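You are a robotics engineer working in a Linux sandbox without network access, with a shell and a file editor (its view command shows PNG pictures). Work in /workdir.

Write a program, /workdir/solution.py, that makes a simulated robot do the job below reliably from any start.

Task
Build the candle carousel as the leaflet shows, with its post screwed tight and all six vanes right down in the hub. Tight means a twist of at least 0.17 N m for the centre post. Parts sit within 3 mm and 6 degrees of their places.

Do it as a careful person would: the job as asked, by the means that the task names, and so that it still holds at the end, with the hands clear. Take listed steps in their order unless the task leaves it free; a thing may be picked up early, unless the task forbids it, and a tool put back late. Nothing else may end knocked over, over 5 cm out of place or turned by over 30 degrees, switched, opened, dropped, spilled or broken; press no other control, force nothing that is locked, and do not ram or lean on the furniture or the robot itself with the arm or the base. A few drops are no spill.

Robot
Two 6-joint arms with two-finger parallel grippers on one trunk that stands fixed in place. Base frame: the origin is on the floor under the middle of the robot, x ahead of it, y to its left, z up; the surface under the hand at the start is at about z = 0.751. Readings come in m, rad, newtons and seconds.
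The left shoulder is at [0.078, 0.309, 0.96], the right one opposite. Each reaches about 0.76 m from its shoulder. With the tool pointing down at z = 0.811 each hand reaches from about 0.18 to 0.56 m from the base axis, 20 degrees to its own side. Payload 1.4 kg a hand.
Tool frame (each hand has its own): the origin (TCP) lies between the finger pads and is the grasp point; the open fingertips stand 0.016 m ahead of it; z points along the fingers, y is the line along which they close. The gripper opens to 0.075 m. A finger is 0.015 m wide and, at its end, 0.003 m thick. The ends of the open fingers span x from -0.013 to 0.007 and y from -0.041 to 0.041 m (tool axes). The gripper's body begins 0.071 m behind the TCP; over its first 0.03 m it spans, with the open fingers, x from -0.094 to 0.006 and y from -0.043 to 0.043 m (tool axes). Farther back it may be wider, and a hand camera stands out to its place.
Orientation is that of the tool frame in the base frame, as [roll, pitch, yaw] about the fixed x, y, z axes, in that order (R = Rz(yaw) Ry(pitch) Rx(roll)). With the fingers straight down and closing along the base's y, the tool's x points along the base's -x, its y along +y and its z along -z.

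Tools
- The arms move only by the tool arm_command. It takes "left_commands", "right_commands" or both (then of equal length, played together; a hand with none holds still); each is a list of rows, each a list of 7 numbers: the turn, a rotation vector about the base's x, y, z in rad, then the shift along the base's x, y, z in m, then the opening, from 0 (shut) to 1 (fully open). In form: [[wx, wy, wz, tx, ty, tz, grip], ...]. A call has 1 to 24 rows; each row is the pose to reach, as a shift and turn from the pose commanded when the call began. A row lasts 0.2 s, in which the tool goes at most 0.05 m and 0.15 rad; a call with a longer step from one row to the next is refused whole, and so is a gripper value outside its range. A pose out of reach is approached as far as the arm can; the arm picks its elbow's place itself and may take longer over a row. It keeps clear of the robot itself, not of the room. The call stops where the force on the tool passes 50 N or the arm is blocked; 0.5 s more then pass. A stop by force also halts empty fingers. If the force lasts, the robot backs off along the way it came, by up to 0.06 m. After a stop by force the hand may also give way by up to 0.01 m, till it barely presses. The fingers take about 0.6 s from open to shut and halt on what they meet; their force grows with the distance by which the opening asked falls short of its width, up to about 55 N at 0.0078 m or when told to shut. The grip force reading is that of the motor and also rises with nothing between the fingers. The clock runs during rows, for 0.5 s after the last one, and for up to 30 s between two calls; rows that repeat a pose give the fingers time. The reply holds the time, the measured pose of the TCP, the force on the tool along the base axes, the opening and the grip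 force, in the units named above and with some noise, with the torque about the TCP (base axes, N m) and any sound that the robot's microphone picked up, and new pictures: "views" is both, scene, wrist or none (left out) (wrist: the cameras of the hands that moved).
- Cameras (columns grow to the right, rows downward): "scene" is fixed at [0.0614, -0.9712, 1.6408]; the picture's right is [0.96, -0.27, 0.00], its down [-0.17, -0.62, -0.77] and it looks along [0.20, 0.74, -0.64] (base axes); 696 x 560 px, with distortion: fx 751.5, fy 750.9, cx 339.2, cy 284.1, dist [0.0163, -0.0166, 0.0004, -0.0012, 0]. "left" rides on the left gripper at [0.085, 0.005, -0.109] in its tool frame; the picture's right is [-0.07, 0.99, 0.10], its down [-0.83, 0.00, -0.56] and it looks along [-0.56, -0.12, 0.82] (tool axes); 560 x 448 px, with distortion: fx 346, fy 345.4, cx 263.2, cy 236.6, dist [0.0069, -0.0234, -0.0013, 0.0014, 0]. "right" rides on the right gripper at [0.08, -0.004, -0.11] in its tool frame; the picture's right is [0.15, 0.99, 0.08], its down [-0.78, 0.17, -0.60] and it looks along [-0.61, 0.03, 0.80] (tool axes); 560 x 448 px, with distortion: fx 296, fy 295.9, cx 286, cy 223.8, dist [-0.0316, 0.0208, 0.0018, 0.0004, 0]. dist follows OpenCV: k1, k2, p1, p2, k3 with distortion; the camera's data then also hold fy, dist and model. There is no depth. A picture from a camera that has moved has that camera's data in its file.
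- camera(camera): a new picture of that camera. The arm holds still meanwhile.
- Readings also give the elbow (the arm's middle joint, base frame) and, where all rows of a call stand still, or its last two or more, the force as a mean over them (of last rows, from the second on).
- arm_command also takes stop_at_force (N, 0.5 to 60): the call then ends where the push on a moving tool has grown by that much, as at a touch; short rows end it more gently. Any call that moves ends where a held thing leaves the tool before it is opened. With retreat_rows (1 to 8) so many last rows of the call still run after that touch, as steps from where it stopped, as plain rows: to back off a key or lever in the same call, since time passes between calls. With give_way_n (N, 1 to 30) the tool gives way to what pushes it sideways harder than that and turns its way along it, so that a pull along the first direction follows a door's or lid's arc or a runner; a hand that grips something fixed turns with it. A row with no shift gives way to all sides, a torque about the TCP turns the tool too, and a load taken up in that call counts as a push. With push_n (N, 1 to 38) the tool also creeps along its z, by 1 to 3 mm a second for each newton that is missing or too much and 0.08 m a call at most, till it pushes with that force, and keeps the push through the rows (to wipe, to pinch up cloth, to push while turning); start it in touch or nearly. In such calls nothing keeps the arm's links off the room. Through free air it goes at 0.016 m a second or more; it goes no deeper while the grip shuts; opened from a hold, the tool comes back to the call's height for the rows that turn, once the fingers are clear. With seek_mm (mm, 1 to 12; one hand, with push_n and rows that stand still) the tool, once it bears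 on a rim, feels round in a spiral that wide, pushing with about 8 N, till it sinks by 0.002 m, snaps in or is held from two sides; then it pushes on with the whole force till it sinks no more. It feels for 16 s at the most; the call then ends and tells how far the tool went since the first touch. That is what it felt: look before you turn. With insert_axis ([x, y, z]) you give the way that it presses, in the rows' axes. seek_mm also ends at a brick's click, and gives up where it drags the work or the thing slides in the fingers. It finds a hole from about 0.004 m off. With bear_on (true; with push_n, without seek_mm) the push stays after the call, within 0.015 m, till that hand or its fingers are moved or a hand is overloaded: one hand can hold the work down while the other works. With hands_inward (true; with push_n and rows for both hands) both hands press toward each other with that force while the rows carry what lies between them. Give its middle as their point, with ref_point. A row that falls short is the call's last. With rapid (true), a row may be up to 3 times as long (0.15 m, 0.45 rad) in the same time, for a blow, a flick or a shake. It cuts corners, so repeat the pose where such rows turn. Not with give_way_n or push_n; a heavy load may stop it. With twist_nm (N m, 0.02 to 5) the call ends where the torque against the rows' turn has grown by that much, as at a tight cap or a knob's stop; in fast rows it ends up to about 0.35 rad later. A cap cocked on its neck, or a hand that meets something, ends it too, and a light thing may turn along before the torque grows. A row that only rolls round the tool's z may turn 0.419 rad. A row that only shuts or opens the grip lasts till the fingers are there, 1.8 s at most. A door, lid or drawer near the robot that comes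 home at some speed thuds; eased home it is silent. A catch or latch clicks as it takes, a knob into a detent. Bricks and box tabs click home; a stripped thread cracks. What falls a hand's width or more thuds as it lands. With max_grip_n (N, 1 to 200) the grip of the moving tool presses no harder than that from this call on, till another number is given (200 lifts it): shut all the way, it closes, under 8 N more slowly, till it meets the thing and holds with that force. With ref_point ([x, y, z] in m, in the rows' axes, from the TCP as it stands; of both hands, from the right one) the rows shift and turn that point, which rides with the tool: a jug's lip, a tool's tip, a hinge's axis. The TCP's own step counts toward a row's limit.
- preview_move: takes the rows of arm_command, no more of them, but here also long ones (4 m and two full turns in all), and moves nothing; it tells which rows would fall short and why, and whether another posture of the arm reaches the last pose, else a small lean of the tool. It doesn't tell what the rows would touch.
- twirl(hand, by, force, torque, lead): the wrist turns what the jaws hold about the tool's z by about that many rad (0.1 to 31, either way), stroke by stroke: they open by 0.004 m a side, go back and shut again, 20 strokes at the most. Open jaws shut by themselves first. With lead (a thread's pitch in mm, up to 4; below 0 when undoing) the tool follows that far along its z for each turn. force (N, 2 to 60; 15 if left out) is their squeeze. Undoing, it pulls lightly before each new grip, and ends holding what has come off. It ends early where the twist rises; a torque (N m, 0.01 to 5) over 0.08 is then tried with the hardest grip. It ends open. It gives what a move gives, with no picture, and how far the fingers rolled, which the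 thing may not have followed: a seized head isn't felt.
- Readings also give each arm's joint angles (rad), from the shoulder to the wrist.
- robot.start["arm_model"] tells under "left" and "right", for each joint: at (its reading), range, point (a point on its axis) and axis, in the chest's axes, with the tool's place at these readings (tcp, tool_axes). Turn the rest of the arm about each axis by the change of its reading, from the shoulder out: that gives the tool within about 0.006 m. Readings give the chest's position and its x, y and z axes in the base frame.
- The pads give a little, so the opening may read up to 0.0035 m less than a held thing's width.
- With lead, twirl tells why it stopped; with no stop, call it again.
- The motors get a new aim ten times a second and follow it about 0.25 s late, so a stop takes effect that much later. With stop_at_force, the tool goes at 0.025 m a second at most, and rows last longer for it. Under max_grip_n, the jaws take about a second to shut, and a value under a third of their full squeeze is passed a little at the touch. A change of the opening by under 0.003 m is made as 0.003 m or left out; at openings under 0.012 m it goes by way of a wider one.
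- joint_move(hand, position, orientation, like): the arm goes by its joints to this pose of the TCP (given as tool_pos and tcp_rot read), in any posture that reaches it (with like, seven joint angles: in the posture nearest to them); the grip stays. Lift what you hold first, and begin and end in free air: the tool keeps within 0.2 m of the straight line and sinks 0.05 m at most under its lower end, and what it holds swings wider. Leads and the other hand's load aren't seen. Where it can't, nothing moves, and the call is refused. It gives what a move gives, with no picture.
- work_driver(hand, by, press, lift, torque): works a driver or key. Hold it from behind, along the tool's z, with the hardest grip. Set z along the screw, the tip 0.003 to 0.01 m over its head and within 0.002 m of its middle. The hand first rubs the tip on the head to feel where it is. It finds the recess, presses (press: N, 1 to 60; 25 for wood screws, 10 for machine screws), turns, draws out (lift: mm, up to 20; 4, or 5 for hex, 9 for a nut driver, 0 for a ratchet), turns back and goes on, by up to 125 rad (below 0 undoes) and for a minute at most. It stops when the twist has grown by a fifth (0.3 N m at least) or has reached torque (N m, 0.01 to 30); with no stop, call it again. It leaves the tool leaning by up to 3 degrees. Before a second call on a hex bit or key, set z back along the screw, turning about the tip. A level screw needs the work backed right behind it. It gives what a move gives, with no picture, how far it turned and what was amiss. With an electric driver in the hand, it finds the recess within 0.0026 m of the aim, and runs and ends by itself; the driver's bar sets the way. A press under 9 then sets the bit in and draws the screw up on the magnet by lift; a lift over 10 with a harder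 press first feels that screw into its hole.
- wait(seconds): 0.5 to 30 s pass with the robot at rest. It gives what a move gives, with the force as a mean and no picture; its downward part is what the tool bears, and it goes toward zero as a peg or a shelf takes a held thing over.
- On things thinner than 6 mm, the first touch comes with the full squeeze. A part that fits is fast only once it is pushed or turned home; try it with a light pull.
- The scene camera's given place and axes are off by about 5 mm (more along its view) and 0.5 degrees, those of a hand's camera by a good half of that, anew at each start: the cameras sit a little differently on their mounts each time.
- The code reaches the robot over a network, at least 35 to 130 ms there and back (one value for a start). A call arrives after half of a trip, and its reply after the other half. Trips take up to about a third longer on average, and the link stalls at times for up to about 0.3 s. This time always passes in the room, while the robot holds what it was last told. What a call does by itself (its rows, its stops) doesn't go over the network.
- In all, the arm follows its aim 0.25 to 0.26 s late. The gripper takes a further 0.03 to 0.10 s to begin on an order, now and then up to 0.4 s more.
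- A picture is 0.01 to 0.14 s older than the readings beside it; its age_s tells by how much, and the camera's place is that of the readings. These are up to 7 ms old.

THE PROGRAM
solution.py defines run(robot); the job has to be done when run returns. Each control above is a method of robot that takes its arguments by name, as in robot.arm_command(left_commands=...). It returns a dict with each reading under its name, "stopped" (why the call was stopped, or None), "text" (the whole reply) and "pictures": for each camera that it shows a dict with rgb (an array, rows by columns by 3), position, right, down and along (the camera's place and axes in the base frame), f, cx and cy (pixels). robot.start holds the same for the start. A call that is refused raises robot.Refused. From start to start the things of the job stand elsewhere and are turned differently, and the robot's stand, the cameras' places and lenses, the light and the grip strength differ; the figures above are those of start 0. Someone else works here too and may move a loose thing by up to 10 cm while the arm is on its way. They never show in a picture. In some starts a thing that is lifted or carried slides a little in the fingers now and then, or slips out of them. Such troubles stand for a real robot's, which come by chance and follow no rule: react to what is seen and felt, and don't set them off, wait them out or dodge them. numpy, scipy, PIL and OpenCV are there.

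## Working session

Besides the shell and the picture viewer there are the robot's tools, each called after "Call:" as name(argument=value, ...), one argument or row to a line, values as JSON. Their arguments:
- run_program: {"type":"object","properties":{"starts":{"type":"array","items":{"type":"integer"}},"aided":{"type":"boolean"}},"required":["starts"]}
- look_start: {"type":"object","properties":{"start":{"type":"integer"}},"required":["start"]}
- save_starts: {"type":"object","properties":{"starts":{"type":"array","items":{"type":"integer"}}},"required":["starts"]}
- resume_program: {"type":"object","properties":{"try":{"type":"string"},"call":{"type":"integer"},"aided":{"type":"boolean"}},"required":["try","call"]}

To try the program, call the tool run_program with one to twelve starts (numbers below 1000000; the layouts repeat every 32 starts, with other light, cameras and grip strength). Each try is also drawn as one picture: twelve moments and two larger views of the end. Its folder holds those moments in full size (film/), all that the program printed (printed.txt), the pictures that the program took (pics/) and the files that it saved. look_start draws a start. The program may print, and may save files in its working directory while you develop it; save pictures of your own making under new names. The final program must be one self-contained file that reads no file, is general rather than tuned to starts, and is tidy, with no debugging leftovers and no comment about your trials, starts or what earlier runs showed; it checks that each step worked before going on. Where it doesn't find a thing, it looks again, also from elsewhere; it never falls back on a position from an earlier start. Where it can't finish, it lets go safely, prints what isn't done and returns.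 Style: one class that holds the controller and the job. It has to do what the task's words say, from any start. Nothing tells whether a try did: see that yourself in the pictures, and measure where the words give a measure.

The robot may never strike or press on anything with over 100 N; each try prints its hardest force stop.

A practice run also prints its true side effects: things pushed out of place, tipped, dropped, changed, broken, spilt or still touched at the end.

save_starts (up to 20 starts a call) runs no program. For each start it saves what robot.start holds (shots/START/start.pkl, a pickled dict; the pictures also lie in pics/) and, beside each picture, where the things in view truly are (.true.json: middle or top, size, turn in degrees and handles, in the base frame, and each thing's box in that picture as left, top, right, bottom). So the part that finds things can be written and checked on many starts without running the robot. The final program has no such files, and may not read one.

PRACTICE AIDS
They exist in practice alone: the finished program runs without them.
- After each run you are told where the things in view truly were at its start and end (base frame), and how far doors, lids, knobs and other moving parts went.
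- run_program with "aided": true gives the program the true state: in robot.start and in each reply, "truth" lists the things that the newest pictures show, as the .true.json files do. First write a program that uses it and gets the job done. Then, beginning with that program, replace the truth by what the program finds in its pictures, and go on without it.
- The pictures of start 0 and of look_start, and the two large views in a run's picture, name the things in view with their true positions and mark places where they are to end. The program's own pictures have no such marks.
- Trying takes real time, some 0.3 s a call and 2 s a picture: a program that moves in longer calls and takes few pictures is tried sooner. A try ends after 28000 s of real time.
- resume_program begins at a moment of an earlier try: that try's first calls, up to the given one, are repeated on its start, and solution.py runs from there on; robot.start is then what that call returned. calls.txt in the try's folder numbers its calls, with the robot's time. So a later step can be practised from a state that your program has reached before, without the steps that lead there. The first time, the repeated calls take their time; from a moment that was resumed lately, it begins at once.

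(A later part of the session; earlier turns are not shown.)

```bash
cd /workdir && cat src/p_job.py
```

```text
    # ------------------------------------------------------------ moving the stand

    def handles(self, thing, sites, leans, round_=True, play=0.018):
        """Offers, for the free arms, to hold a standing thing by these sites (frame in the thing, site)."""
        offers = []
        for T, site in sites:
            grasps = make_grasps(site, self.scale, round_, leans, play)
            grasps.T, grasps.costs = T @ grasps.T, grasps.costs + abs(grasps.lean - 22) / 40
            offers += [(arm, thing, grasps) for arm in self.arms if not arm.load]
        return offers

    def stand_handles(self):
        if self.fitted["post"]:
            return self.handles(self.base, [(self.seats("post")[0], SITES["post"][0])], (15, 60))
        return self.handles(self.base, [(np.eye(4), (cup + 27 * Z, 0, 2 * CUP_R, 4, 0)) for cup in CUPS], (0, 45))

    def shove(self, grasp, moves):
        """Leads what the fingers are round through these moves, and leaves it there."""
        arm = grasp.arm
        self.follow(arm, moves[np.r_[:len(moves), -1, -1]] @ self.aim(arm), lead=1)
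        self.let_go(arm)
        grasp.thing.T = self.aim(arm) @ shift(0.035 * Z) @ inv(grasp.T)
        self.locate(arm, grasp.thing)
        self.park(arm)

    def place_stand(self, gain=0.015):
        """Slides the base to where both arms reach it best, if that is better by this much."""
        here, radius = self.base.T[:3, 3], BASE_R * self.scale
        places = here + np.vstack([0 * Z, grid(*[np.arange(-0.2, 0.201, 0.01)] * 2, [0])])
        others = [thing for thing in self.things if thing not in self.stand()]
        blocks = [b for thing in others for b in placed(thing.blocks, thing.T)]
        room = distance(blocks, np.linspace(here, places, 12) + 0.004 * Z, 0.2) - radius
        deep = apply(inv(self.bench), places)[:, 0]
        near = np.min([norm((places - middle(thing))[:, :2], axis=1) for thing in others], axis=0)
        costs = (np.max([norm((places - arm.shoulder)[:, :2], axis=1) for arm in self.arms], axis=0).clip(0.43)
                 + (0.35 - places[:, 0]).clip(0) + 0.6 * (0.115 - deep).clip(0) + 5 * (radius + 0.02 - deep).clip(0)
                 + (0.15 - near).clip(0) + (0.025 - room[-1]).clip(0) + 0.05 * norm(places - here, axis=1))
        best = np.argmin(costs + (room.min(0) < min(0.012, room[0, 0] - 1 * MM)))
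        if costs[best] > costs[0] - gain or self.hub or self.started:
            return
        moves = shift(np.linspace(0, 1, 22)[:, None] * (places[best] - here))
        grasp = self.reach_for(self.stand_handles(), moves[[10, -1]])
        self.take(grasp, 40)
        self.shove(grasp, moves)

    def swing(self, by, start=0.0, pace=6):
        """Moves that turn clockwise about the post, from start by this many degrees."""
        turns = start + np.linspace(0, by, int(abs(by) / pace) + 2)[1:, None]
        return about(self.base.T[:3, 3], -turns * DEG * Z)

    def turn_stand(self):
        """Turns the stand by its post, to bring another cup within reach."""
        moves = self.swing(45)
        grasp = self.reach_for(self.stand_handles(), moves[-1:])
        self.take(grasp, 40)
        self.shove(grasp, moves)

    def askew(self, arm, poses):
        """How far these tool poses face off the heading in which vanes are fitted and watched best."""
        return wrap(heading(-poses[:, :3, 0]) - 0.6 * heading(self.base.T[:3, 3] - arm.shoulder))

    def turn_hub(self, arm, grasp, within):
        """Turns the hub, with shut fingers set behind a vane, till a free slot suits this arm with this grasp."""
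        for _ in range(7):
            turns = self.askew(arm, self.hub.T @ self.seats("vane")[self.free_seats("vane")] @ grasp) / DEG
            off, way = abs(turns).min(), np.sign(turns[abs(turns).argmin()])
            if off < within or not self.fitted["vane"]:
                break
            gaps = pose(way * 30 * DEG * Z) @ self.seats("vane")[self.fitted["vane"]]
            offers = self.handles(self.hub, [(T, ((19, 0, 0), 0, 0, 1, 0)) for T in gaps], (0, 30), play=1 * MM)
            by, idle = way * min(off + within / 2 * (len(turns) > 1), 65), way * 17
            moves = np.vstack([self.swing(by + idle, pace=2.5), self.swing(-idle, by + idle)])
            self.shove(self.reach_for(offers, moves[-4::-12]), moves)

    # ------------------------------------------------------------ fitting

    def host(self, kind):
        return self.hub if kind == "vane" else self.base

    def seats(self, kind):
        seats = FITS[kind].seats.copy()
        seats[:, :3, 3] *= self.scale
        return seats

    def free_seats(self, kind):
        return [k for k in range(len(FITS[kind].seats)) if k not in self.fitted[kind]]

    def lacking(self, kind):
        """How many parts of this kind are still loose."""
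        return len(self.free_seats(kind)) - bool(self.started and self.started.kind == kind)

    def choose_seat(self, arm):
        """Gives the load the free seat that the arm reaches best; tells whether there is one."""
        part, kind = arm.load, arm.load.kind
        numbers, spins = grid(self.free_seats(kind), [0] if kind == "vane" else range(0, 360, 10)).astype(int).T
        seats = self.seats(kind)[numbers] @ pose(spins[:, None] * DEG * Z)
        home = self.host(kind).T @ seats @ inv(arm.hold)
        stops = [home, shift((FITS[kind].entry * self.scale + 0.014) * Z) @ home, home @ shift(-0.03 * Z)]
        stops += [self.swing(60)[-1] @ home] * (kind == "post")
        costs = self.rate(arm, stops, arm.grasp.width + 0.009, least=0.002 if kind == "vane" else 0.006)
        costs += (kind == "vane") * abs(self.askew(arm, home))
        part.number, part.seat = numbers[costs.argmin()], seats[costs.argmin()]
        self.log = costs.min()  # dev
        return costs.min() < np.inf

    def over_seat(self, arm, height):
        """The tool's pose that holds the load this high above its seat."""
        return self.host(arm.load.kind).T @ arm.load.seat @ shift(height * Z) @ inv(arm.hold)

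    def bring_over(self, arm, height):
        """Carries the load over a free seat; where it reaches none, the other hand turns one toward it."""
        host = self.host(arm.load.kind)
        for _ in range(10):
            if self.choose_seat(arm):
                goal = self.over_seat(arm, height)
                self.travel(arm, goal)
                self.see_hold(arm)
                self.locate(arm, host)
                if apart(goal, self.over_seat(arm, height), 12, 15) < 1:
                    return
            else:
                self.park(arm)
                if host is self.hub:
                    self.turn_hub(arm, inv(arm.hold), 15)
                else:
                    self.turn_stand()
        raise Setback(f"no seat can be reached with the {arm.load.kind}")

    def watch_seat(self, arm, part):
        """Has the other hand watch the seat, clear of where this one will go and of where it is told to go to push."""
        fit_, seat = FITS[part.kind], self.host(part.kind).T @ part.seat
        homes = (seat @ inv(part.T) @ self.aim(arm))[None]
        if part.kind == "post":
            homes = self.swing(90)[::3] @ self.aim(arm)
        q, give = inverse(arm.shoulder, homes)[0], self.give(arm, homes)
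        sweep = forward(arm.shoulder, np.vstack(np.linspace(q, q + fit_.pushes[-1] * give, 3)))[0]
        mouth = apply(seat, (fit_.foot + fit_.entry) * self.scale * Z)
        self.watch(self.other(arm), mouth, 12 if part.kind == "hub" else 22, sweep)

    def measure(self, arm, part):
        """Sees with both cameras how the part stands to its seat: its height, its foot's miss and its skew."""
        views, host = [self.look(arm), self.look(self.other(arm))], self.host(part.kind)
        part.doubt = doubt(6, 6 if part.kind in ("vane", "hub") else 0.1, 4)
        host.doubt = doubt(0.5, 10, 6, 4) if host is self.base else doubt(3, 10, 6, 4)
        views = fit(views, [part, host], self.around(part, host), ROUGH[:1] + ROUGH, (0.6 * DEG, 3 * MM))
        self.log = views  # dev
        if min(part.match, host.match) < 0.55:
            raise Setback(f"the {part.kind} or its seat isn't where it should be")
        if arm.load:
            arm.hold = inv(views[0].tool) @ part.T
        off = inv(host.T @ part.seat) @ part.T
        foot = apply(off, FITS[part.kind].foot * self.scale * Z)
        skew = norm(twist(off)[:3]) if part.kind == "vane" else angle(off[:3, 2], Z)
        return Record(height=off[2, 3], miss=norm(foot[:2]), skew=skew)

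    def line_up(self, arm, height):
        """Brings the load exactly over its seat, at this height."""
        for above in (0.003, 0, 0, 0, 0):
            self.settle(arm, self.over_seat(arm, height + above), (2 if above else 0.5) * MM)
            off = self.measure(arm, arm.load)
            if not above and off.miss < 0.4 * FITS[arm.load.kind].play * MM and off.skew < 1.5 * DEG:
                break

    def start_part(self, arm):
        """Lines the load up over its seat under the other hand's camera, and lowers it into the seat's mouth."""
        part = arm.load
        entry = FITS[part.kind].entry * self.scale
        self.bring_over(arm, entry + 0.016)
        self.watch_seat(arm, part)
        self.measure(arm, part)
        for _ in range(3):
            self.line_up(arm, entry + 0.003)
            above = self.aim(arm)
            self.glide(arm, self.over_seat(arm, entry - 0.005), 0.0005)
            off = self.measure(arm, part)
            if off.miss < FITS[part.kind].play * MM and off.height < entry + 1 * MM:
                self.started = part
                return
            self.glide(arm, shift(0.008 * Z) @ above, 0.001)
            self.measure(arm, part)
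        raise Setback(f"the {part.kind} missed its seat")

    def ease_off(self, arm):
        """Takes the push away without moving the tool; returns how its readings spring back as the arm unbends."""
        before = self.tool(arm)
        for count in (8, 3):
            parts = np.linspace(0, 1, count)
            self.follow(arm, between(self.aim(arm), self.tool(arm), parts), 0, arm.push * (1 - parts))
        return self.tool(arm) @ inv(before)

    def push_home(self, arm):
        """Pushes the load down, harder each time, till it is seen to sit."""
        part, host, height = arm.load, self.host(arm.load.kind), np.inf
        self.grip(arm, 0, FITS[part.kind].squeeze)
        self.measure(arm, part)
        for push in FITS[part.kind].pushes:
            parts = (np.arange(1, 21) / 14).clip(0, 1)
            self.follow(arm, between(self.aim(arm), self.over_seat(arm, -1 * MM), parts),
                        np.r_[[0.5] * 16, 0.3, 0, 0, 0], arm.push + parts * (push - arm.push))
            off = self.measure(arm, part)
            if off.height < 0.3 * MM or height - 0.3 * MM < off.height < 1 * MM or off.miss > 3 * MM:
                break
            height = off.height
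        host.T = self.ease_off(arm) @ host.T

    def twist_felt(self, arm):
        """The torque about the post with which it resists the hand."""
        force, torque = (np.array(self.reply[f"{arm.side}_ft_{key}"]) for key in ("force", "torque"))
        return (torque + np.cross(self.tool(arm)[:3, 3] - self.base.T[:3, 3], force))[2]

    def tighten(self, arm, stroke):
        """Turns the post while pressing the base onto the table, till it resists; returns the greatest twist."""
        start, push, twists = self.aim(arm), FITS["post"].pushes[-1], []
        self.follow(arm, [start] * 8, 0, np.linspace(0, push, 8))
        for turned in range(0, stroke, 4):
            share = 1 if turned < stroke / 2 else 0.6  # fingers that slip turn harder under less push
            self.follow(arm, self.swing(4, turned)[[-1] * 3] @ start, 0, share * push)
            twists.append(self.twist_felt(arm))
            if twists[-1] > 0.55 or sum(felt > 0.3 for felt in twists) > 3:
                break
        self.log = twists  # dev
        self.ease_off(arm)
        return max(twists)

    def stroke(self, arm, by, push):
        """Turns the post clockwise under a light push; returns the twist at the end."""
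        poses = self.swing(by) @ self.aim(arm)
        self.follow(arm, poses[np.r_[:len(poses), -1, -1, -1]], 0, push * np.arange(1, len(poses) + 4).clip(0, 3) / 3)
        felt = self.twist_felt(arm)
        self.log = [felt]  # dev
        self.ease_off(arm)
        return felt

    def screw_home(self, post):
        """Screws the post down stroke by stroke, then tightens it; returns the arm."""
        offers = self.handles(post, [(np.eye(4), SITES["post"][0])], (15, 60))
        by = next((by for by in (80, 60) if self.best_grasp(offers, self.swing(by + 10)[-1:])), 40)
        grasp = self.reach_for(offers, self.swing(by + 10)[-1:])
        arm, hard, first = grasp.arm, False, shift(-post.T[:3, 3]) @ self.aim(grasp.arm)
        self.watch_seat(arm, post)
        off = self.measure(arm, post)
        for _ in range(2400 // by):
            before = self.base.T
            self.take(grasp, 200 if hard else 30)
            felt = self.tighten(arm, by) if hard else self.stroke(arm, by, FITS["post"].pushes[1])
            self.grip(arm, grasp.opening)
            arm.load = None
            self.locate(arm, self.base)
            post.T = self.base.T @ post.seat @ shift(off.height * Z)
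            off = self.measure(arm, post)
            if hard and felt > TIGHT and off.height < 1 * MM:
                return arm
            hard = felt > 0.13 or abs(wrap(heading(self.base.T[:3, 0]) - heading(before[:3, 0]), np.pi / 2)) > 6 * DEG
            goal = shift(post.T[:3, 3]) @ first
            self.follow(arm, self.swing(-by, by) @ goal)
            self.settle(arm, goal, 1.2 * MM)
        raise Setback("the post doesn't come tight")

    def fetch(self, kind):
        """Gets a part into a hand by a grasp with which it can be fitted; returns the arm."""
        arm = next((arm for arm in self.arms if arm.load), None)
        if not arm:
            self.place_stand(0.04)
            arm = self.pick(kind)
        for _ in range(5):
            if not arm.grasp.relays:
                return arm
            arm = self.hand_over(arm)
        raise Setback(f"no hand gets the {kind} the right way round")

    def take_again(self, part):
        """Takes hold of a part that stands in its seat, and has the other hand watch; returns the arm."""
        site = ((12, 0, 3), 0, 3.8, 5, 0) if part.kind == "vane" else SITES[part.kind][0]
        grasp = self.reach_for(self.handles(part, [(np.eye(4), site)], FITS[part.kind].leans[::2], part.kind != "vane", 0.011))
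        self.take(grasp, FITS[part.kind].squeeze)
        self.watch_seat(grasp.arm, part)
        return grasp.arm

    def install(self, kind):
        """Fetches a part, fits it and checks that it sits. After a setback it goes on from where things stand."""
        arm = None
        if not self.started:
            arm = self.fetch(kind)
            self.start_part(arm)
        part = self.started
        if kind == "post":
            if arm:
                self.stroke(arm, 60, FITS[kind].pushes[0])
                self.let_go(arm, 0.018)
                self.park(self.other(arm))
            arm = self.screw_home(part)
        else:
            arm = arm or self.take_again(part)
            self.push_home(arm)
        self.let_go(arm)
        off = self.measure(arm, part)
        if off.height > 1.5 * MM or off.miss > 2 * MM or off.skew > 8 * DEG:
            raise Setback(f"the {kind} doesn't sit right down")
        self.fitted[kind].append(part.number)
        self.started = None
        if kind == "hub":
            self.hub = part
        else:
            host = self.host(kind)
            host.shape = joined(host.shape, part.shape, part.seat)
            host.blocks = host.blocks + placed(part.blocks, part.seat)
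            self.things.remove(part)
        self.park(self.other(arm))
        self.park(arm)

    # ------------------------------------------------------------ the job

    def free_hands(self, keep):
        """After a setback: lets go of what stands, lifts away what is carried and, unless it is kept, sets it down."""
        for arm in self.arms:
            try:
                self.steady(arm)
            except self.robot.Refused:
                self.park(self.other(arm))
                self.steady(arm)
            if arm.aiming is not None:
                self.letdowns.append(arm.aiming)
            carried = arm.load and arm.load not in (*self.stand(), self.other(arm).load) and self.holds(arm)
            if not carried and (arm.load or arm.aiming is not None):
                self.let_go(arm)
            arm.aiming = None
        for arm in sorted(self.arms, key=lambda arm: bool(arm.load)):
            if arm.load and not keep:
                self.put_down(arm)
            self.park(arm)

    def persist(self, task, *arguments):
        """Does a task; after each setback it frees the hands, looks again and has another go."""
        for attempt in range(ATTEMPTS):
            try:
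                if attempt:
                    self.free_hands(keep=attempt % 2)
                    if self.bench is not None:
                        self.survey(1.5)
                return task(*arguments)
            except (Setback, self.robot.Refused) as why:
                print(f"Setback: {why}.")
                self.on_setback()  # dev
        raise Setback("no further way to try")

    def build(self):
        try:
            for task in (self.get_bearings, self.place_stand, self.tune_arms):
                self.persist(task)
            for kind, fit_ in FITS.items():
                while len(self.fitted[kind]) < len(fit_.seats):
                    self.persist(self.install, kind)
            print("The carousel is built.")
        except Setback:
            left = {kind: len(fit_.seats) - len(self.fitted[kind]) for kind, fit_ in FITS.items()}
            print("Not done. Still to fit:", ", ".join(f"{count} {kind}" for kind, count in left.items() if count))
            self.free_hands(keep=False)
```

```bash
cd /workdir && cat src/m_class.py
```

```text
# ---------------------------------------------------------------- the controller and the job

TABLE_GUESS = 0.751
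TIGHT = 0.25
ATTEMPTS = 6
LEVERS = np.array([0.45, 0.45, 0.35, 0.25, 0.2, 0.12])
STIFFNESS = np.array([80, 80, 80, 10, 10, 10])
# Where a hand looks from: the arm's outward swing, its reach, the tool's lean and its turn.
TOUR = ((22, 0.31, 5, 0), (-18, 0.29, 0, 75), (-28, 0.32, 8, 0), (-25, 0.43, 16, 0),
        (-12, 0.45, 15, 80), (3, 0.41, 13, 0), (15, 0.45, 15, -70), (15, 0.29, 0, -80))
FIXTURES = ("leaflet", "post board", "vane board")
PERIODS = {"base": 90 * DEG, "hub": 60 * DEG}
FRICTION_LAG = np.array([2.9, 5.4, 5, 4.6, 4.4, 4.6]) * 1e-3
DITHER = np.array([7, 12.5, -12, 11, 10, 10]) * 1e-3

# The leaflet's steps. Seats are in the host's frame; a part's foot enters so far above its seat. The tool's
# lean against the part's axis is given as least, best and most; squeeze and pushes are in newtons.
FITS = {"post": Record(seats=shift([WASHER_TOP * Z]), foot=0, entry=STUD_TOP - WASHER_TOP, leans=(15, 27, 70),
                       play=1.5, squeeze=40, pushes=(4, 9, 30)),
        "candle": Record(seats=shift(CUPS + CUP_FLOOR * Z), foot=0, entry=CUP_TOP - CUP_FLOOR, leans=(37, 48, 70),
                         play=2.2, squeeze=22, pushes=(3, 8, 15, 22, 30)),
        "hub": Record(seats=shift([148.2 * Z]), foot=0, entry=17.8, leans=(10, 27, 70),
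                      play=1.8, squeeze=30, pushes=(2, 5, 10)),
        "vane": Record(seats=pose(np.arange(6)[:, None] * 60 * DEG * Z) @ shift([SLOT_R, 0, HUB_TOP - SLOT_DEPTH + TAB_DEPTH]),
                       foot=-TAB_DEPTH, entry=SLOT_DEPTH, leans=(-8, 22, 32),
                       play=1.2, squeeze=200, pushes=(8, 15, 22, 28, 33, 38))}


class Setback(Exception):
    """A step didn't work out."""


class Carousel:
    """Drives the two arms and builds the carousel."""

    def __init__(self, robot):
        self.robot = robot
        self.reply = robot.start
        self.left, self.right = self.arms = [self.make_arm(side) for side in ("left", "right")]
        self.set_scale(1.06 * MM)
        self.table, self.bench = TABLE_GUESS, None
        self.area = (PLACES[..., 0] > 0.25) & (abs(PLACES[..., 1]) < 0.4)
        self.fences = [block((0.2, -1, 0), (1, 1, self.table + 0.18)), block((0.62, -1, 0), (1, 1, self.table + 0.28)),
                       block((0.3, 0.48, 0), (1, 1, 2))]
        self.base, self.hub = self.make_thing("base", shift(self.table * Z)), None
        self.things = []
        self.fitted = {kind: [] for kind in FITS}  # the seats that hold their parts
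        self.started = None  # a part that stands in its seat but isn't home
        self.letdowns = []  # tool poses of grasps that failed
        self.chance = np.random.default_rng(0)

    def make_arm(self, side):
        start = self.robot.start
        axis, hinge = np.array(start["arm_model"][side]["point"][:2])
        arm = Record(side=side, shoulder=np.r_[axis[:2], hinge[2]] + start["chest position"], offsets=np.zeros(6),
                     sag=0.0, droop=np.zeros(6), opening=OPEN, load=None, aiming=None, astray=False,
                     push=0.0, white=np.ones(3, np.float32))
        arm.command, arm.meant = self.read_pose(arm), self.read_joints(arm)
        arm.told_mount = arm.mount = inv(arm.command) @ camera_pose(start["pictures"][side])
        return arm

    def set_scale(self, scale):
        self.scale, self.shapes, self.blocks = scale, part_shapes(scale), part_blocks(scale)
        self.grasps = {kind: part_grasps(kind, self.blocks[kind], scale) for kind in SITES}

    def make_thing(self, kind, T):
        return Record(kind=kind, shape=self.shapes[kind], blocks=self.blocks[kind], T=T)

    def spot(self, thing, point):
        """Where a point of a part, in its nominal millimetres, lies."""
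        return apply(thing.T, np.asarray(point) * self.scale)

    def other(self, arm):
        return self.right if arm is self.left else self.left

    # ------------------------------------------------------------ readings

    def read_pose(self, arm):
        turn = Rotation.from_euler("xyz", self.reply[arm.side + "_tcp_rot"]).as_rotvec()
        return pose(turn, self.reply[arm.side + "_tool_pos"])

    def width(self, arm):
        return max(self.reply[arm.side + "_width"], 0.0)

    @staticmethod
    def joint_errors(arm, q):
        """True less read joint angles: fixed offsets, and a sag that grows with each joint's lever."""
        _, elbow, knuckle, wrist = forward(arm.shoulder, q)
        elbow, knuckle, wrist = (norm((p - arm.shoulder)[..., :2], axis=-1) for p in (elbow, knuckle, wrist))
        levers = np.stack([0 * wrist, wrist, wrist - elbow, wrist - knuckle, 0 * wrist, 0 * wrist], -1)
        return arm.offsets + arm.sag * levers

    def reached(self, arm, q):
        """Where the tool truly is at these joint readings."""
        return forward(arm.shoulder, q + self.joint_errors(arm, q))[0]

    def joints(self, arm, T):
        """The joint readings that put the tool truly at T, and their slack."""
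        q = inverse(arm.shoulder, T)[0]
        reached = norm(forward(arm.shoulder, q)[0][..., :3, 3] - T[..., :3, 3], axis=-1) < 1e-4
        q = q - self.joint_errors(arm, q - arm.offsets)
        slack = np.minimum(np.minimum(q - JOINT_LOW, JOINT_HIGH - q).min(-1), (q[..., 2] - 0.5) / 2)
        return q, np.where(reached, slack, -1.0)

    def read_joints(self, arm):
        return inverse(arm.shoulder, self.read_pose(arm))[0]

    def tool(self, arm):
        return self.reached(arm, self.read_joints(arm))

    def aim(self, arm):
        """Where the tool is meant to be."""
        return self.reached(arm, arm.meant)

    # ------------------------------------------------------------ moving

    def send(self, arm, rows, **options):
        """Sends rows to one arm."""
        self.reply = self.robot.arm_command(**{arm.side + "_commands": rows}, **options)
        if arm.load:
            arm.load.T = self.tool(arm) @ arm.hold
        if self.reply["stopped"] or "short by" in self.reply["text"]:
            arm.astray, arm.meant, arm.push = True, self.read_joints(arm), 0.0
            raise Setback(self.reply["stopped"] or f"the {arm.side} arm fell short")

    def steady(self, arm):
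        """Tells an arm that ended short of its rows to stay where it is, so that its command is known again."""
        if arm.astray:
            arm.command, arm.meant = self.read_pose(arm), self.read_joints(arm)
            place, turn, like = (self.reply[f"{arm.side}_{key}"] for key in ("tool_pos", "tcp_rot", "joint angles"))
            self.reply = self.robot.joint_move(hand=arm.side, position=place, orientation=turn, like=like)
            arm.astray = False

    def play(self, arm, rows, opening=None, extra=0.0):
        """Leads the joints through these angles; extra is added to the command alone, to shake or to push."""
        arm.opening = arm.opening if opening is None else opening
        sent = rows - arm.droop + extra
        lead_in = self.spaced(arm, [inverse(arm.shoulder, arm.command)[0], sent[0]], 1.1)[:-1]
        poses = forward(arm.shoulder, np.vstack([lead_in, sent]).clip(JOINT_LOW - 0.02, JOINT_HIGH + 0.02))[0]
        while len(poses):
            turns = twist(poses @ inv(arm.command))[:, :3]
            count = min(24, np.argmax(np.r_[norm(turns, axis=1) > 2.8, True]))
            commands = np.c_[turns, poses[:, :3, 3] - arm.command[:3, 3], np.full(len(poses), arm.opening / OPEN)]
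            self.send(arm, commands[:count].tolist())
            arm.command, poses = poses[count - 1], poses[count:]
        arm.meant = rows[-1]

    @staticmethod
    def give(arm, poses):
        """How far the joints give, at each pose, for each newton with which the load is pressed down."""
        levers = np.asarray(poses)[:, :3, :3] @ (arm.hold[:3, 3] if arm.load else 0 * Z)
        return np.array([jacobian(arm.shoulder, q) @ np.r_[np.cross(lever, -Z), -Z] / STIFFNESS
                         for q, lever in zip(inverse(arm.shoulder, np.asarray(poses))[0], levers)])

    def follow(self, arm, poses, shake=0.0, press=0.0, lead=0.0):
        """Leads the tool through true poses, pressing its load down by so many newtons.

        Against the joints' friction, shake dithers them and lead aims ahead of each by its lag.
        """
        q, slack = self.joints(arm, np.asarray(poses))
        if slack.min() < -0.02:
            raise Setback(f"the {arm.side} arm can't reach where it has to go")
        ahead = lead * FRICTION_LAG * np.tanh(8 * unit(np.diff(q, axis=0, prepend=[arm.meant])))
        dither = ((-1.0) ** np.arange(len(q)) * shake)[:, None] * DITHER
        arm.push = np.ravel(press)[-1]
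        self.play(arm, q, extra=ahead + dither + np.reshape(press, (-1, 1)) * self.give(arm, poses))

    def glide(self, arm, goal, pace, shake=0.0):
        """Goes straight to the goal, by pace metres a row."""
        start = self.aim(arm)
        count = int(apart(start, goal, 8 * pace / DEG, pace / MM)) + 1
        self.follow(arm, between(start, goal, np.arange(1, count + 1) / count), shake, lead=1 - shake / 2)

    def settle(self, arm, goal, within):
        """Comes to rest exactly at a goal close by: backs off and comes again, learning how the joints droop."""
        back, point = goal @ shift(-0.005 * Z), 0 * Z
        if arm.load:
            back, point = shift(0.005 * Z) @ goal, arm.hold[:3, 3]
        q, behind = self.joints(arm, np.array([goal, back]))[0]
        sides = np.where(behind - q < -0.001, -1, 1)
        behind = q + sides * abs(behind - q).clip(0.007)
        for gain in (0.7, 0.5, 0.4, 0.3, 0.3, 0.3, 0.3, 0.3):
            rows = np.vstack([np.linspace(arm.meant, behind, 4)[1:], np.linspace(behind, q, 8)])
            self.play(arm, rows, extra=np.repeat([0.7, -1], [4, 7])[:, None] * sides * FRICTION_LAG)
            if norm((apply(self.tool(arm), point) - apply(goal, point)) * [1, 1, 0.4]) < within:
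                break
            arm.droop = (arm.droop + gain * (self.read_joints(arm) - arm.meant)).clip(-0.02, 0.02)

    def grip(self, arm, opening, force=None):
        """Moves the fingers alone and tells how far apart they end."""
        arm.opening, options = opening, {"max_grip_n": force} if force else {}
        self.send(arm, [[0] * 6 + [opening / OPEN]] * (7 if force else 4), **options)
        return self.width(arm)

    def arm_balls(self, arm, q, opening=None, loaded=True):
        """The arm, with what it holds, as balls at true joint angles: their places and radii."""
        T, elbow, knuckle, wrist = forward(arm.shoulder, q)
        balls = hand_balls(max(arm.opening, self.width(arm)) if opening is None else opening, arm.mount)
        if arm.load and loaded:
            dots = apply(arm.hold, block_dots(arm.load.blocks))
            balls = np.vstack([balls, np.c_[dots, np.zeros(len(dots))]])
        hand = balls[:, :3] @ np.swapaxes(T[:, :3, :3], 1, 2) + T[:, None, :3, 3]
        across = np.c_[-np.sin(q[:, 0]), np.cos(q[:, 0]), 0 * q[:, 0]]
        motor = wrist + 0.055 * unit(np.cross(wrist - knuckle, across))
        links = np.stack([motor, (wrist + knuckle) / 2, *np.linspace(knuckle, elbow, 6)], 1)
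        return np.concatenate([hand, links], 1), np.r_[balls[:, 3], [0.04] * 8]

    def arm_blocks(self, arm, T):
        """The arm as an obstacle, with its tool at T."""
        places, radii = self.arm_balls(arm, inverse(arm.shoulder, T)[0][None], loaded=False)
        links = [column(r, p[2] - r, p[2] + r, p) for p, r in zip(places[0, -8:], radii[-8:] + 0.01)]
        return placed(hand_blocks(self.width(arm)), T) + links

    def obstacles(self, arm, skip=()):
        blocks = [block((-1, -2, 0), (2, 2, self.table)), column(0.06, 0, 2, (-0.04, 0)),
                  block((-0.1, -0.48, 0), (0.155, 0.48, arm.shoulder[2] - 0.085)),
                  column(0.06, 0, arm.shoulder[2] + 0.1, arm.shoulder), *self.fences]
        for thing in self.things:
            if not any(thing is t for t in (arm.load, *skip)):
                blocks += placed(thing.blocks, thing.T)
        return blocks + self.arm_blocks(self.other(arm), self.aim(self.other(arm)))

    def clearance(self, arm, poses, opening=None, skip=(), loaded=True, blocks=None):
        """How far the arm stays from everything at each of these tool poses (up to 0.04 m)."""
        if len(poses) == 0:
            return np.zeros(0)
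        places, radii = self.arm_balls(arm, inverse(arm.shoulder, poses)[0], opening, loaded)
        blocks = self.obstacles(arm, skip) if blocks is None else blocks
        return np.minimum(*[(distance(blocks, places[:, group], far) - radii[group]).min(1)
                            for group, far in ((radii <= 0, 0.04), (radii > 0, 0.08))])

    def travel(self, arm, goal, opening=None):
        """Goes to the goal by a way that keeps well clear of everything."""
        rows = self.spaced(arm, self.route(arm, goal, max(arm.opening, self.width(arm), opening or 0)))
        self.play(arm, np.vstack([rows, rows[-1]]), opening)

    def route(self, arm, goal, opening):
        """Corners of a clear way, as joint angles: two trees of ways grow from its ends till they meet."""
        ends, blocks = np.array([self.aim(arm), goal]), self.obstacles(arm)
        rooms = self.clearance(arm, ends, opening, blocks=blocks)

        def advance(a, b):
            q = np.linspace(a, b, int(norm((b - a) * LEVERS) / 0.01) + 2)
            poses = self.reached(arm, q)
            gone = norm(poses[:, None, :3, 3] - ends[:, :3, 3], axis=2)
            wanted = np.minimum(0.024, (rooms - 0.003 + 0.15 * gone).min(1))
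            tight = self.clearance(arm, poses, opening, blocks=blocks) < wanted
            return q[max(np.argmax(tight) - 2, 0)] if tight.any() else b

        def grow(tree, target):
            way = min(tree, key=lambda way: norm((way[-1] - target) * LEVERS))
            tree.append(way + [advance(way[-1], target)])
            return tree[-1][-1]

        roots = self.joints(arm, ends)[0]
        trees, chance = [[[q]] for q in roots], self.chance
        hints = [roots[0], roots[1]] + [self.raised(arm, T, up * unit(Z - back * T[:3, 2]))
                                        for up in (0.05, 0.11, 0.18) for back in (0, 1, 9) for T in ends]
        for k in range(500):
            tree = trees[k % 2]
            middle = chance.dirichlet([1, 0.4]) @ [tree[chance.integers(len(tree))][-1], self.parked(arm)]
            target = hints[k] if k < len(hints) else middle + chance.normal(0, 0.06, 6) / LEVERS
            tip = grow(tree, target.clip(JOINT_LOW, JOINT_HIGH))
            if grow(trees[1 - k % 2], tip) is tip:
                break
        else:
            raise Setback(f"no clear way for the {arm.side} arm")
        rest, way = trees[0][-1][1:] + trees[1][-1][-2::-1], [roots[0]]
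        while rest:
            k = next((k for k in range(len(rest) - 1, 0, -1) if advance(way[-1], rest[k]) is rest[k]), 0)
            way, rest = way + [rest[k]], rest[k + 1:]
        return way

    def raised(self, arm, T, by):
        """Joint angles for T shifted this far, drawn toward the shoulder as far as the reach demands."""
        inward = unit((arm.shoulder - T[:3, 3]) * [1, 1, 0])
        back, lean = grid(np.arange(0, 0.21, 0.02), np.arange(0, 0.7, 0.15)).T
        poses = pose(lean[:, None] * np.cross(Z, inward)) @ T
        poses[:, :3, 3] = T[:3, 3] + by + back[:, None] * inward
        q, slack = self.joints(arm, poses)
        return q[np.argmin(back + 0.2 * lean + 9 * (slack < 0.02))].clip(JOINT_LOW + 0.02, JOINT_HIGH - 0.02)

    @staticmethod
    def spaced(arm, route, pace=1.0):
        """Rows along a route of joint angles, each no longer than the robot takes."""
        dense = np.vstack([np.linspace(a, b, 12) for a, b in zip(route, route[1:])])
        T = forward(arm.shoulder, dense)[0]
        steps = twist(inv(T[:-1]) @ T[1:])
        gone = np.r_[0, np.cumsum(np.maximum(norm(steps[:, :3], axis=1) / 0.13, norm(steps[:, 3:], axis=1) / 0.035))]
        at = np.linspace(0, gone[-1], int(gone[-1] / pace) + 2)[1:]
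        return np.stack([np.interp(at, gone, column_) for column_ in dense.T], 1)

    @staticmethod
    def parked(arm):
        """Joint angles for waiting: drawn back, or with a load, high over the table."""
        swing, upper, elbow = (0, 0.4, 1.05) if arm.load else (0.2, -0.1, 1.75)
        return np.array([np.sign(arm.shoulder[1]) * swing, upper, elbow, 1.2, 0, 0])

    def park(self, arm):
        if norm(arm.meant - self.parked(arm)) > 0.01:
            self.travel(arm, self.reached(arm, self.parked(arm)))

    # ------------------------------------------------------------ looking

    def look(self, arm):
        """A new picture from the hand's camera, with its true pose and the grippers that may hide things."""
        view = make_view(self.robot.camera(camera=arm.side)["pictures"][arm.side], arm.white)
        view.arm, view.told, view.opening = arm, view.T @ inv(arm.told_mount), self.width(arm)
        other = self.other(arm)
        view.hands = [Record(shape=gripper_shape(view.opening)),
                      Record(shape=gripper_shape(self.width(other)), T=self.tool(other))]
        self.place_view(view)
        if arm.load:
            arm.load.T = view.tool @ arm.hold
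        return view

    def place_view(self, view):
        view.tool = view.hands[0].T = self.reached(view.arm, inverse(view.arm.shoulder, view.told)[0])
        view.T = view.tool @ view.arm.mount

    def viewpoints(self, arm, target, ranges, leans=range(-15, 50, 15), gaze=20):
        """Reachable tool poses from which the camera sees the target, gaze degrees off the fingers' line."""
        yaw, ahead, aside, far = grid(np.arange(-105, 106, 15) * DEG, np.array(leans) * DEG,
                                      np.arange(-45, 46, 15) * DEG, ranges).T
        poses = hand_turn(heading(target - arm.shoulder), ahead) @ pose(aside[:, None] * X) @ pose(yaw[:, None] * Z)
        seen_at = arm.mount[:3, 3] + far[:, None] * [-np.sin(gaze * DEG), 0, np.cos(gaze * DEG)]
        poses = shift(target) @ poses @ shift(-seen_at)
        return poses[self.joints(arm, poses)[1] > 0.06]

    def choose(self, arm, poses, costs, room=0.02, **options):
        """The cheapest of the poses that leaves this much room."""
        for batch in np.array_split(poses[np.argsort(costs)], len(poses) // 60 + 1):
            clear = batch[self.clearance(arm, batch, **options) > room]
            if len(clear):
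                return clear[0]
        raise Setback(f"no room for the {arm.side} arm")

    def watch(self, arm, target, height, sweep):
        """Takes this arm's camera to where it sees the target freely, across the other camera's line of sight.

        It looks down by about height degrees, and keeps clear of the other tool's sweep.
        """
        other = self.other(arm)
        poses = np.vstack([self.viewpoints(arm, target, [0.17, 0.21, 0.26, 0.32], range(0, 100, 12), gaze)
                           for gaze in (10, 22)])
        toward = (poses @ arm.mount)[:, :3, 3] - target
        crossing = heading(toward) - heading((self.aim(other) @ other.mount)[:3, 3] - target)
        costs = (abs(angle(toward, Z) - (90 - height) * DEG) + 3 * (1 - abs(np.sin(crossing)))
                 + 4 * norm(toward, axis=1) + angle(-toward, (poses @ arm.mount)[:, :3, 2])
                 + 0.5 * norm((self.joints(arm, poses)[0] - arm.meant) * LEVERS, axis=1))
        lines = target + unit(toward)[:, None] * np.arange(0.02, 0.2, 0.008)[:, None]
        costs += 100 * (0.008 - distance(self.obstacles(arm, [other.load])[1:], lines, 0.008).min(1))
        blocks = self.obstacles(arm) + [b for T in sweep for b in self.arm_blocks(other, T)]
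        self.travel(arm, self.choose(arm, poses, costs, 0.024, opening=OPEN, blocks=blocks), OPEN)

    def find_fingers(self, arm, views):
        """Corrects the camera's place on the hand, and its white balance, by the look of the open fingers."""
        places, greys = [], []
        for view in views:
            fingers = Record(shape=view.hands[0].shape, T=view.tool, doubt=doubt(0.06, 0.06, 3))
            fit([Record(**{**vars(view), "hands": []})], [fingers])
            places.append(twist(inv(fingers.T) @ view.tool))
            inside = cv2.erode(silhouette(view, [fingers], "dark"), np.ones((9, 9), np.uint8))
            greys.append(np.median(view.rgb[inside > 0], axis=0))
        arm.seen_mount = arm.mount = pose(*np.median(places, axis=0).reshape(2, 3)) @ arm.mount
        grey = np.mean(greys, axis=0)
        arm.white = (grey / grey.mean()).astype(np.float32)
        for view in views:
            view.maps = colour_maps(view.rgb, arm.white)
            self.place_view(view)
```

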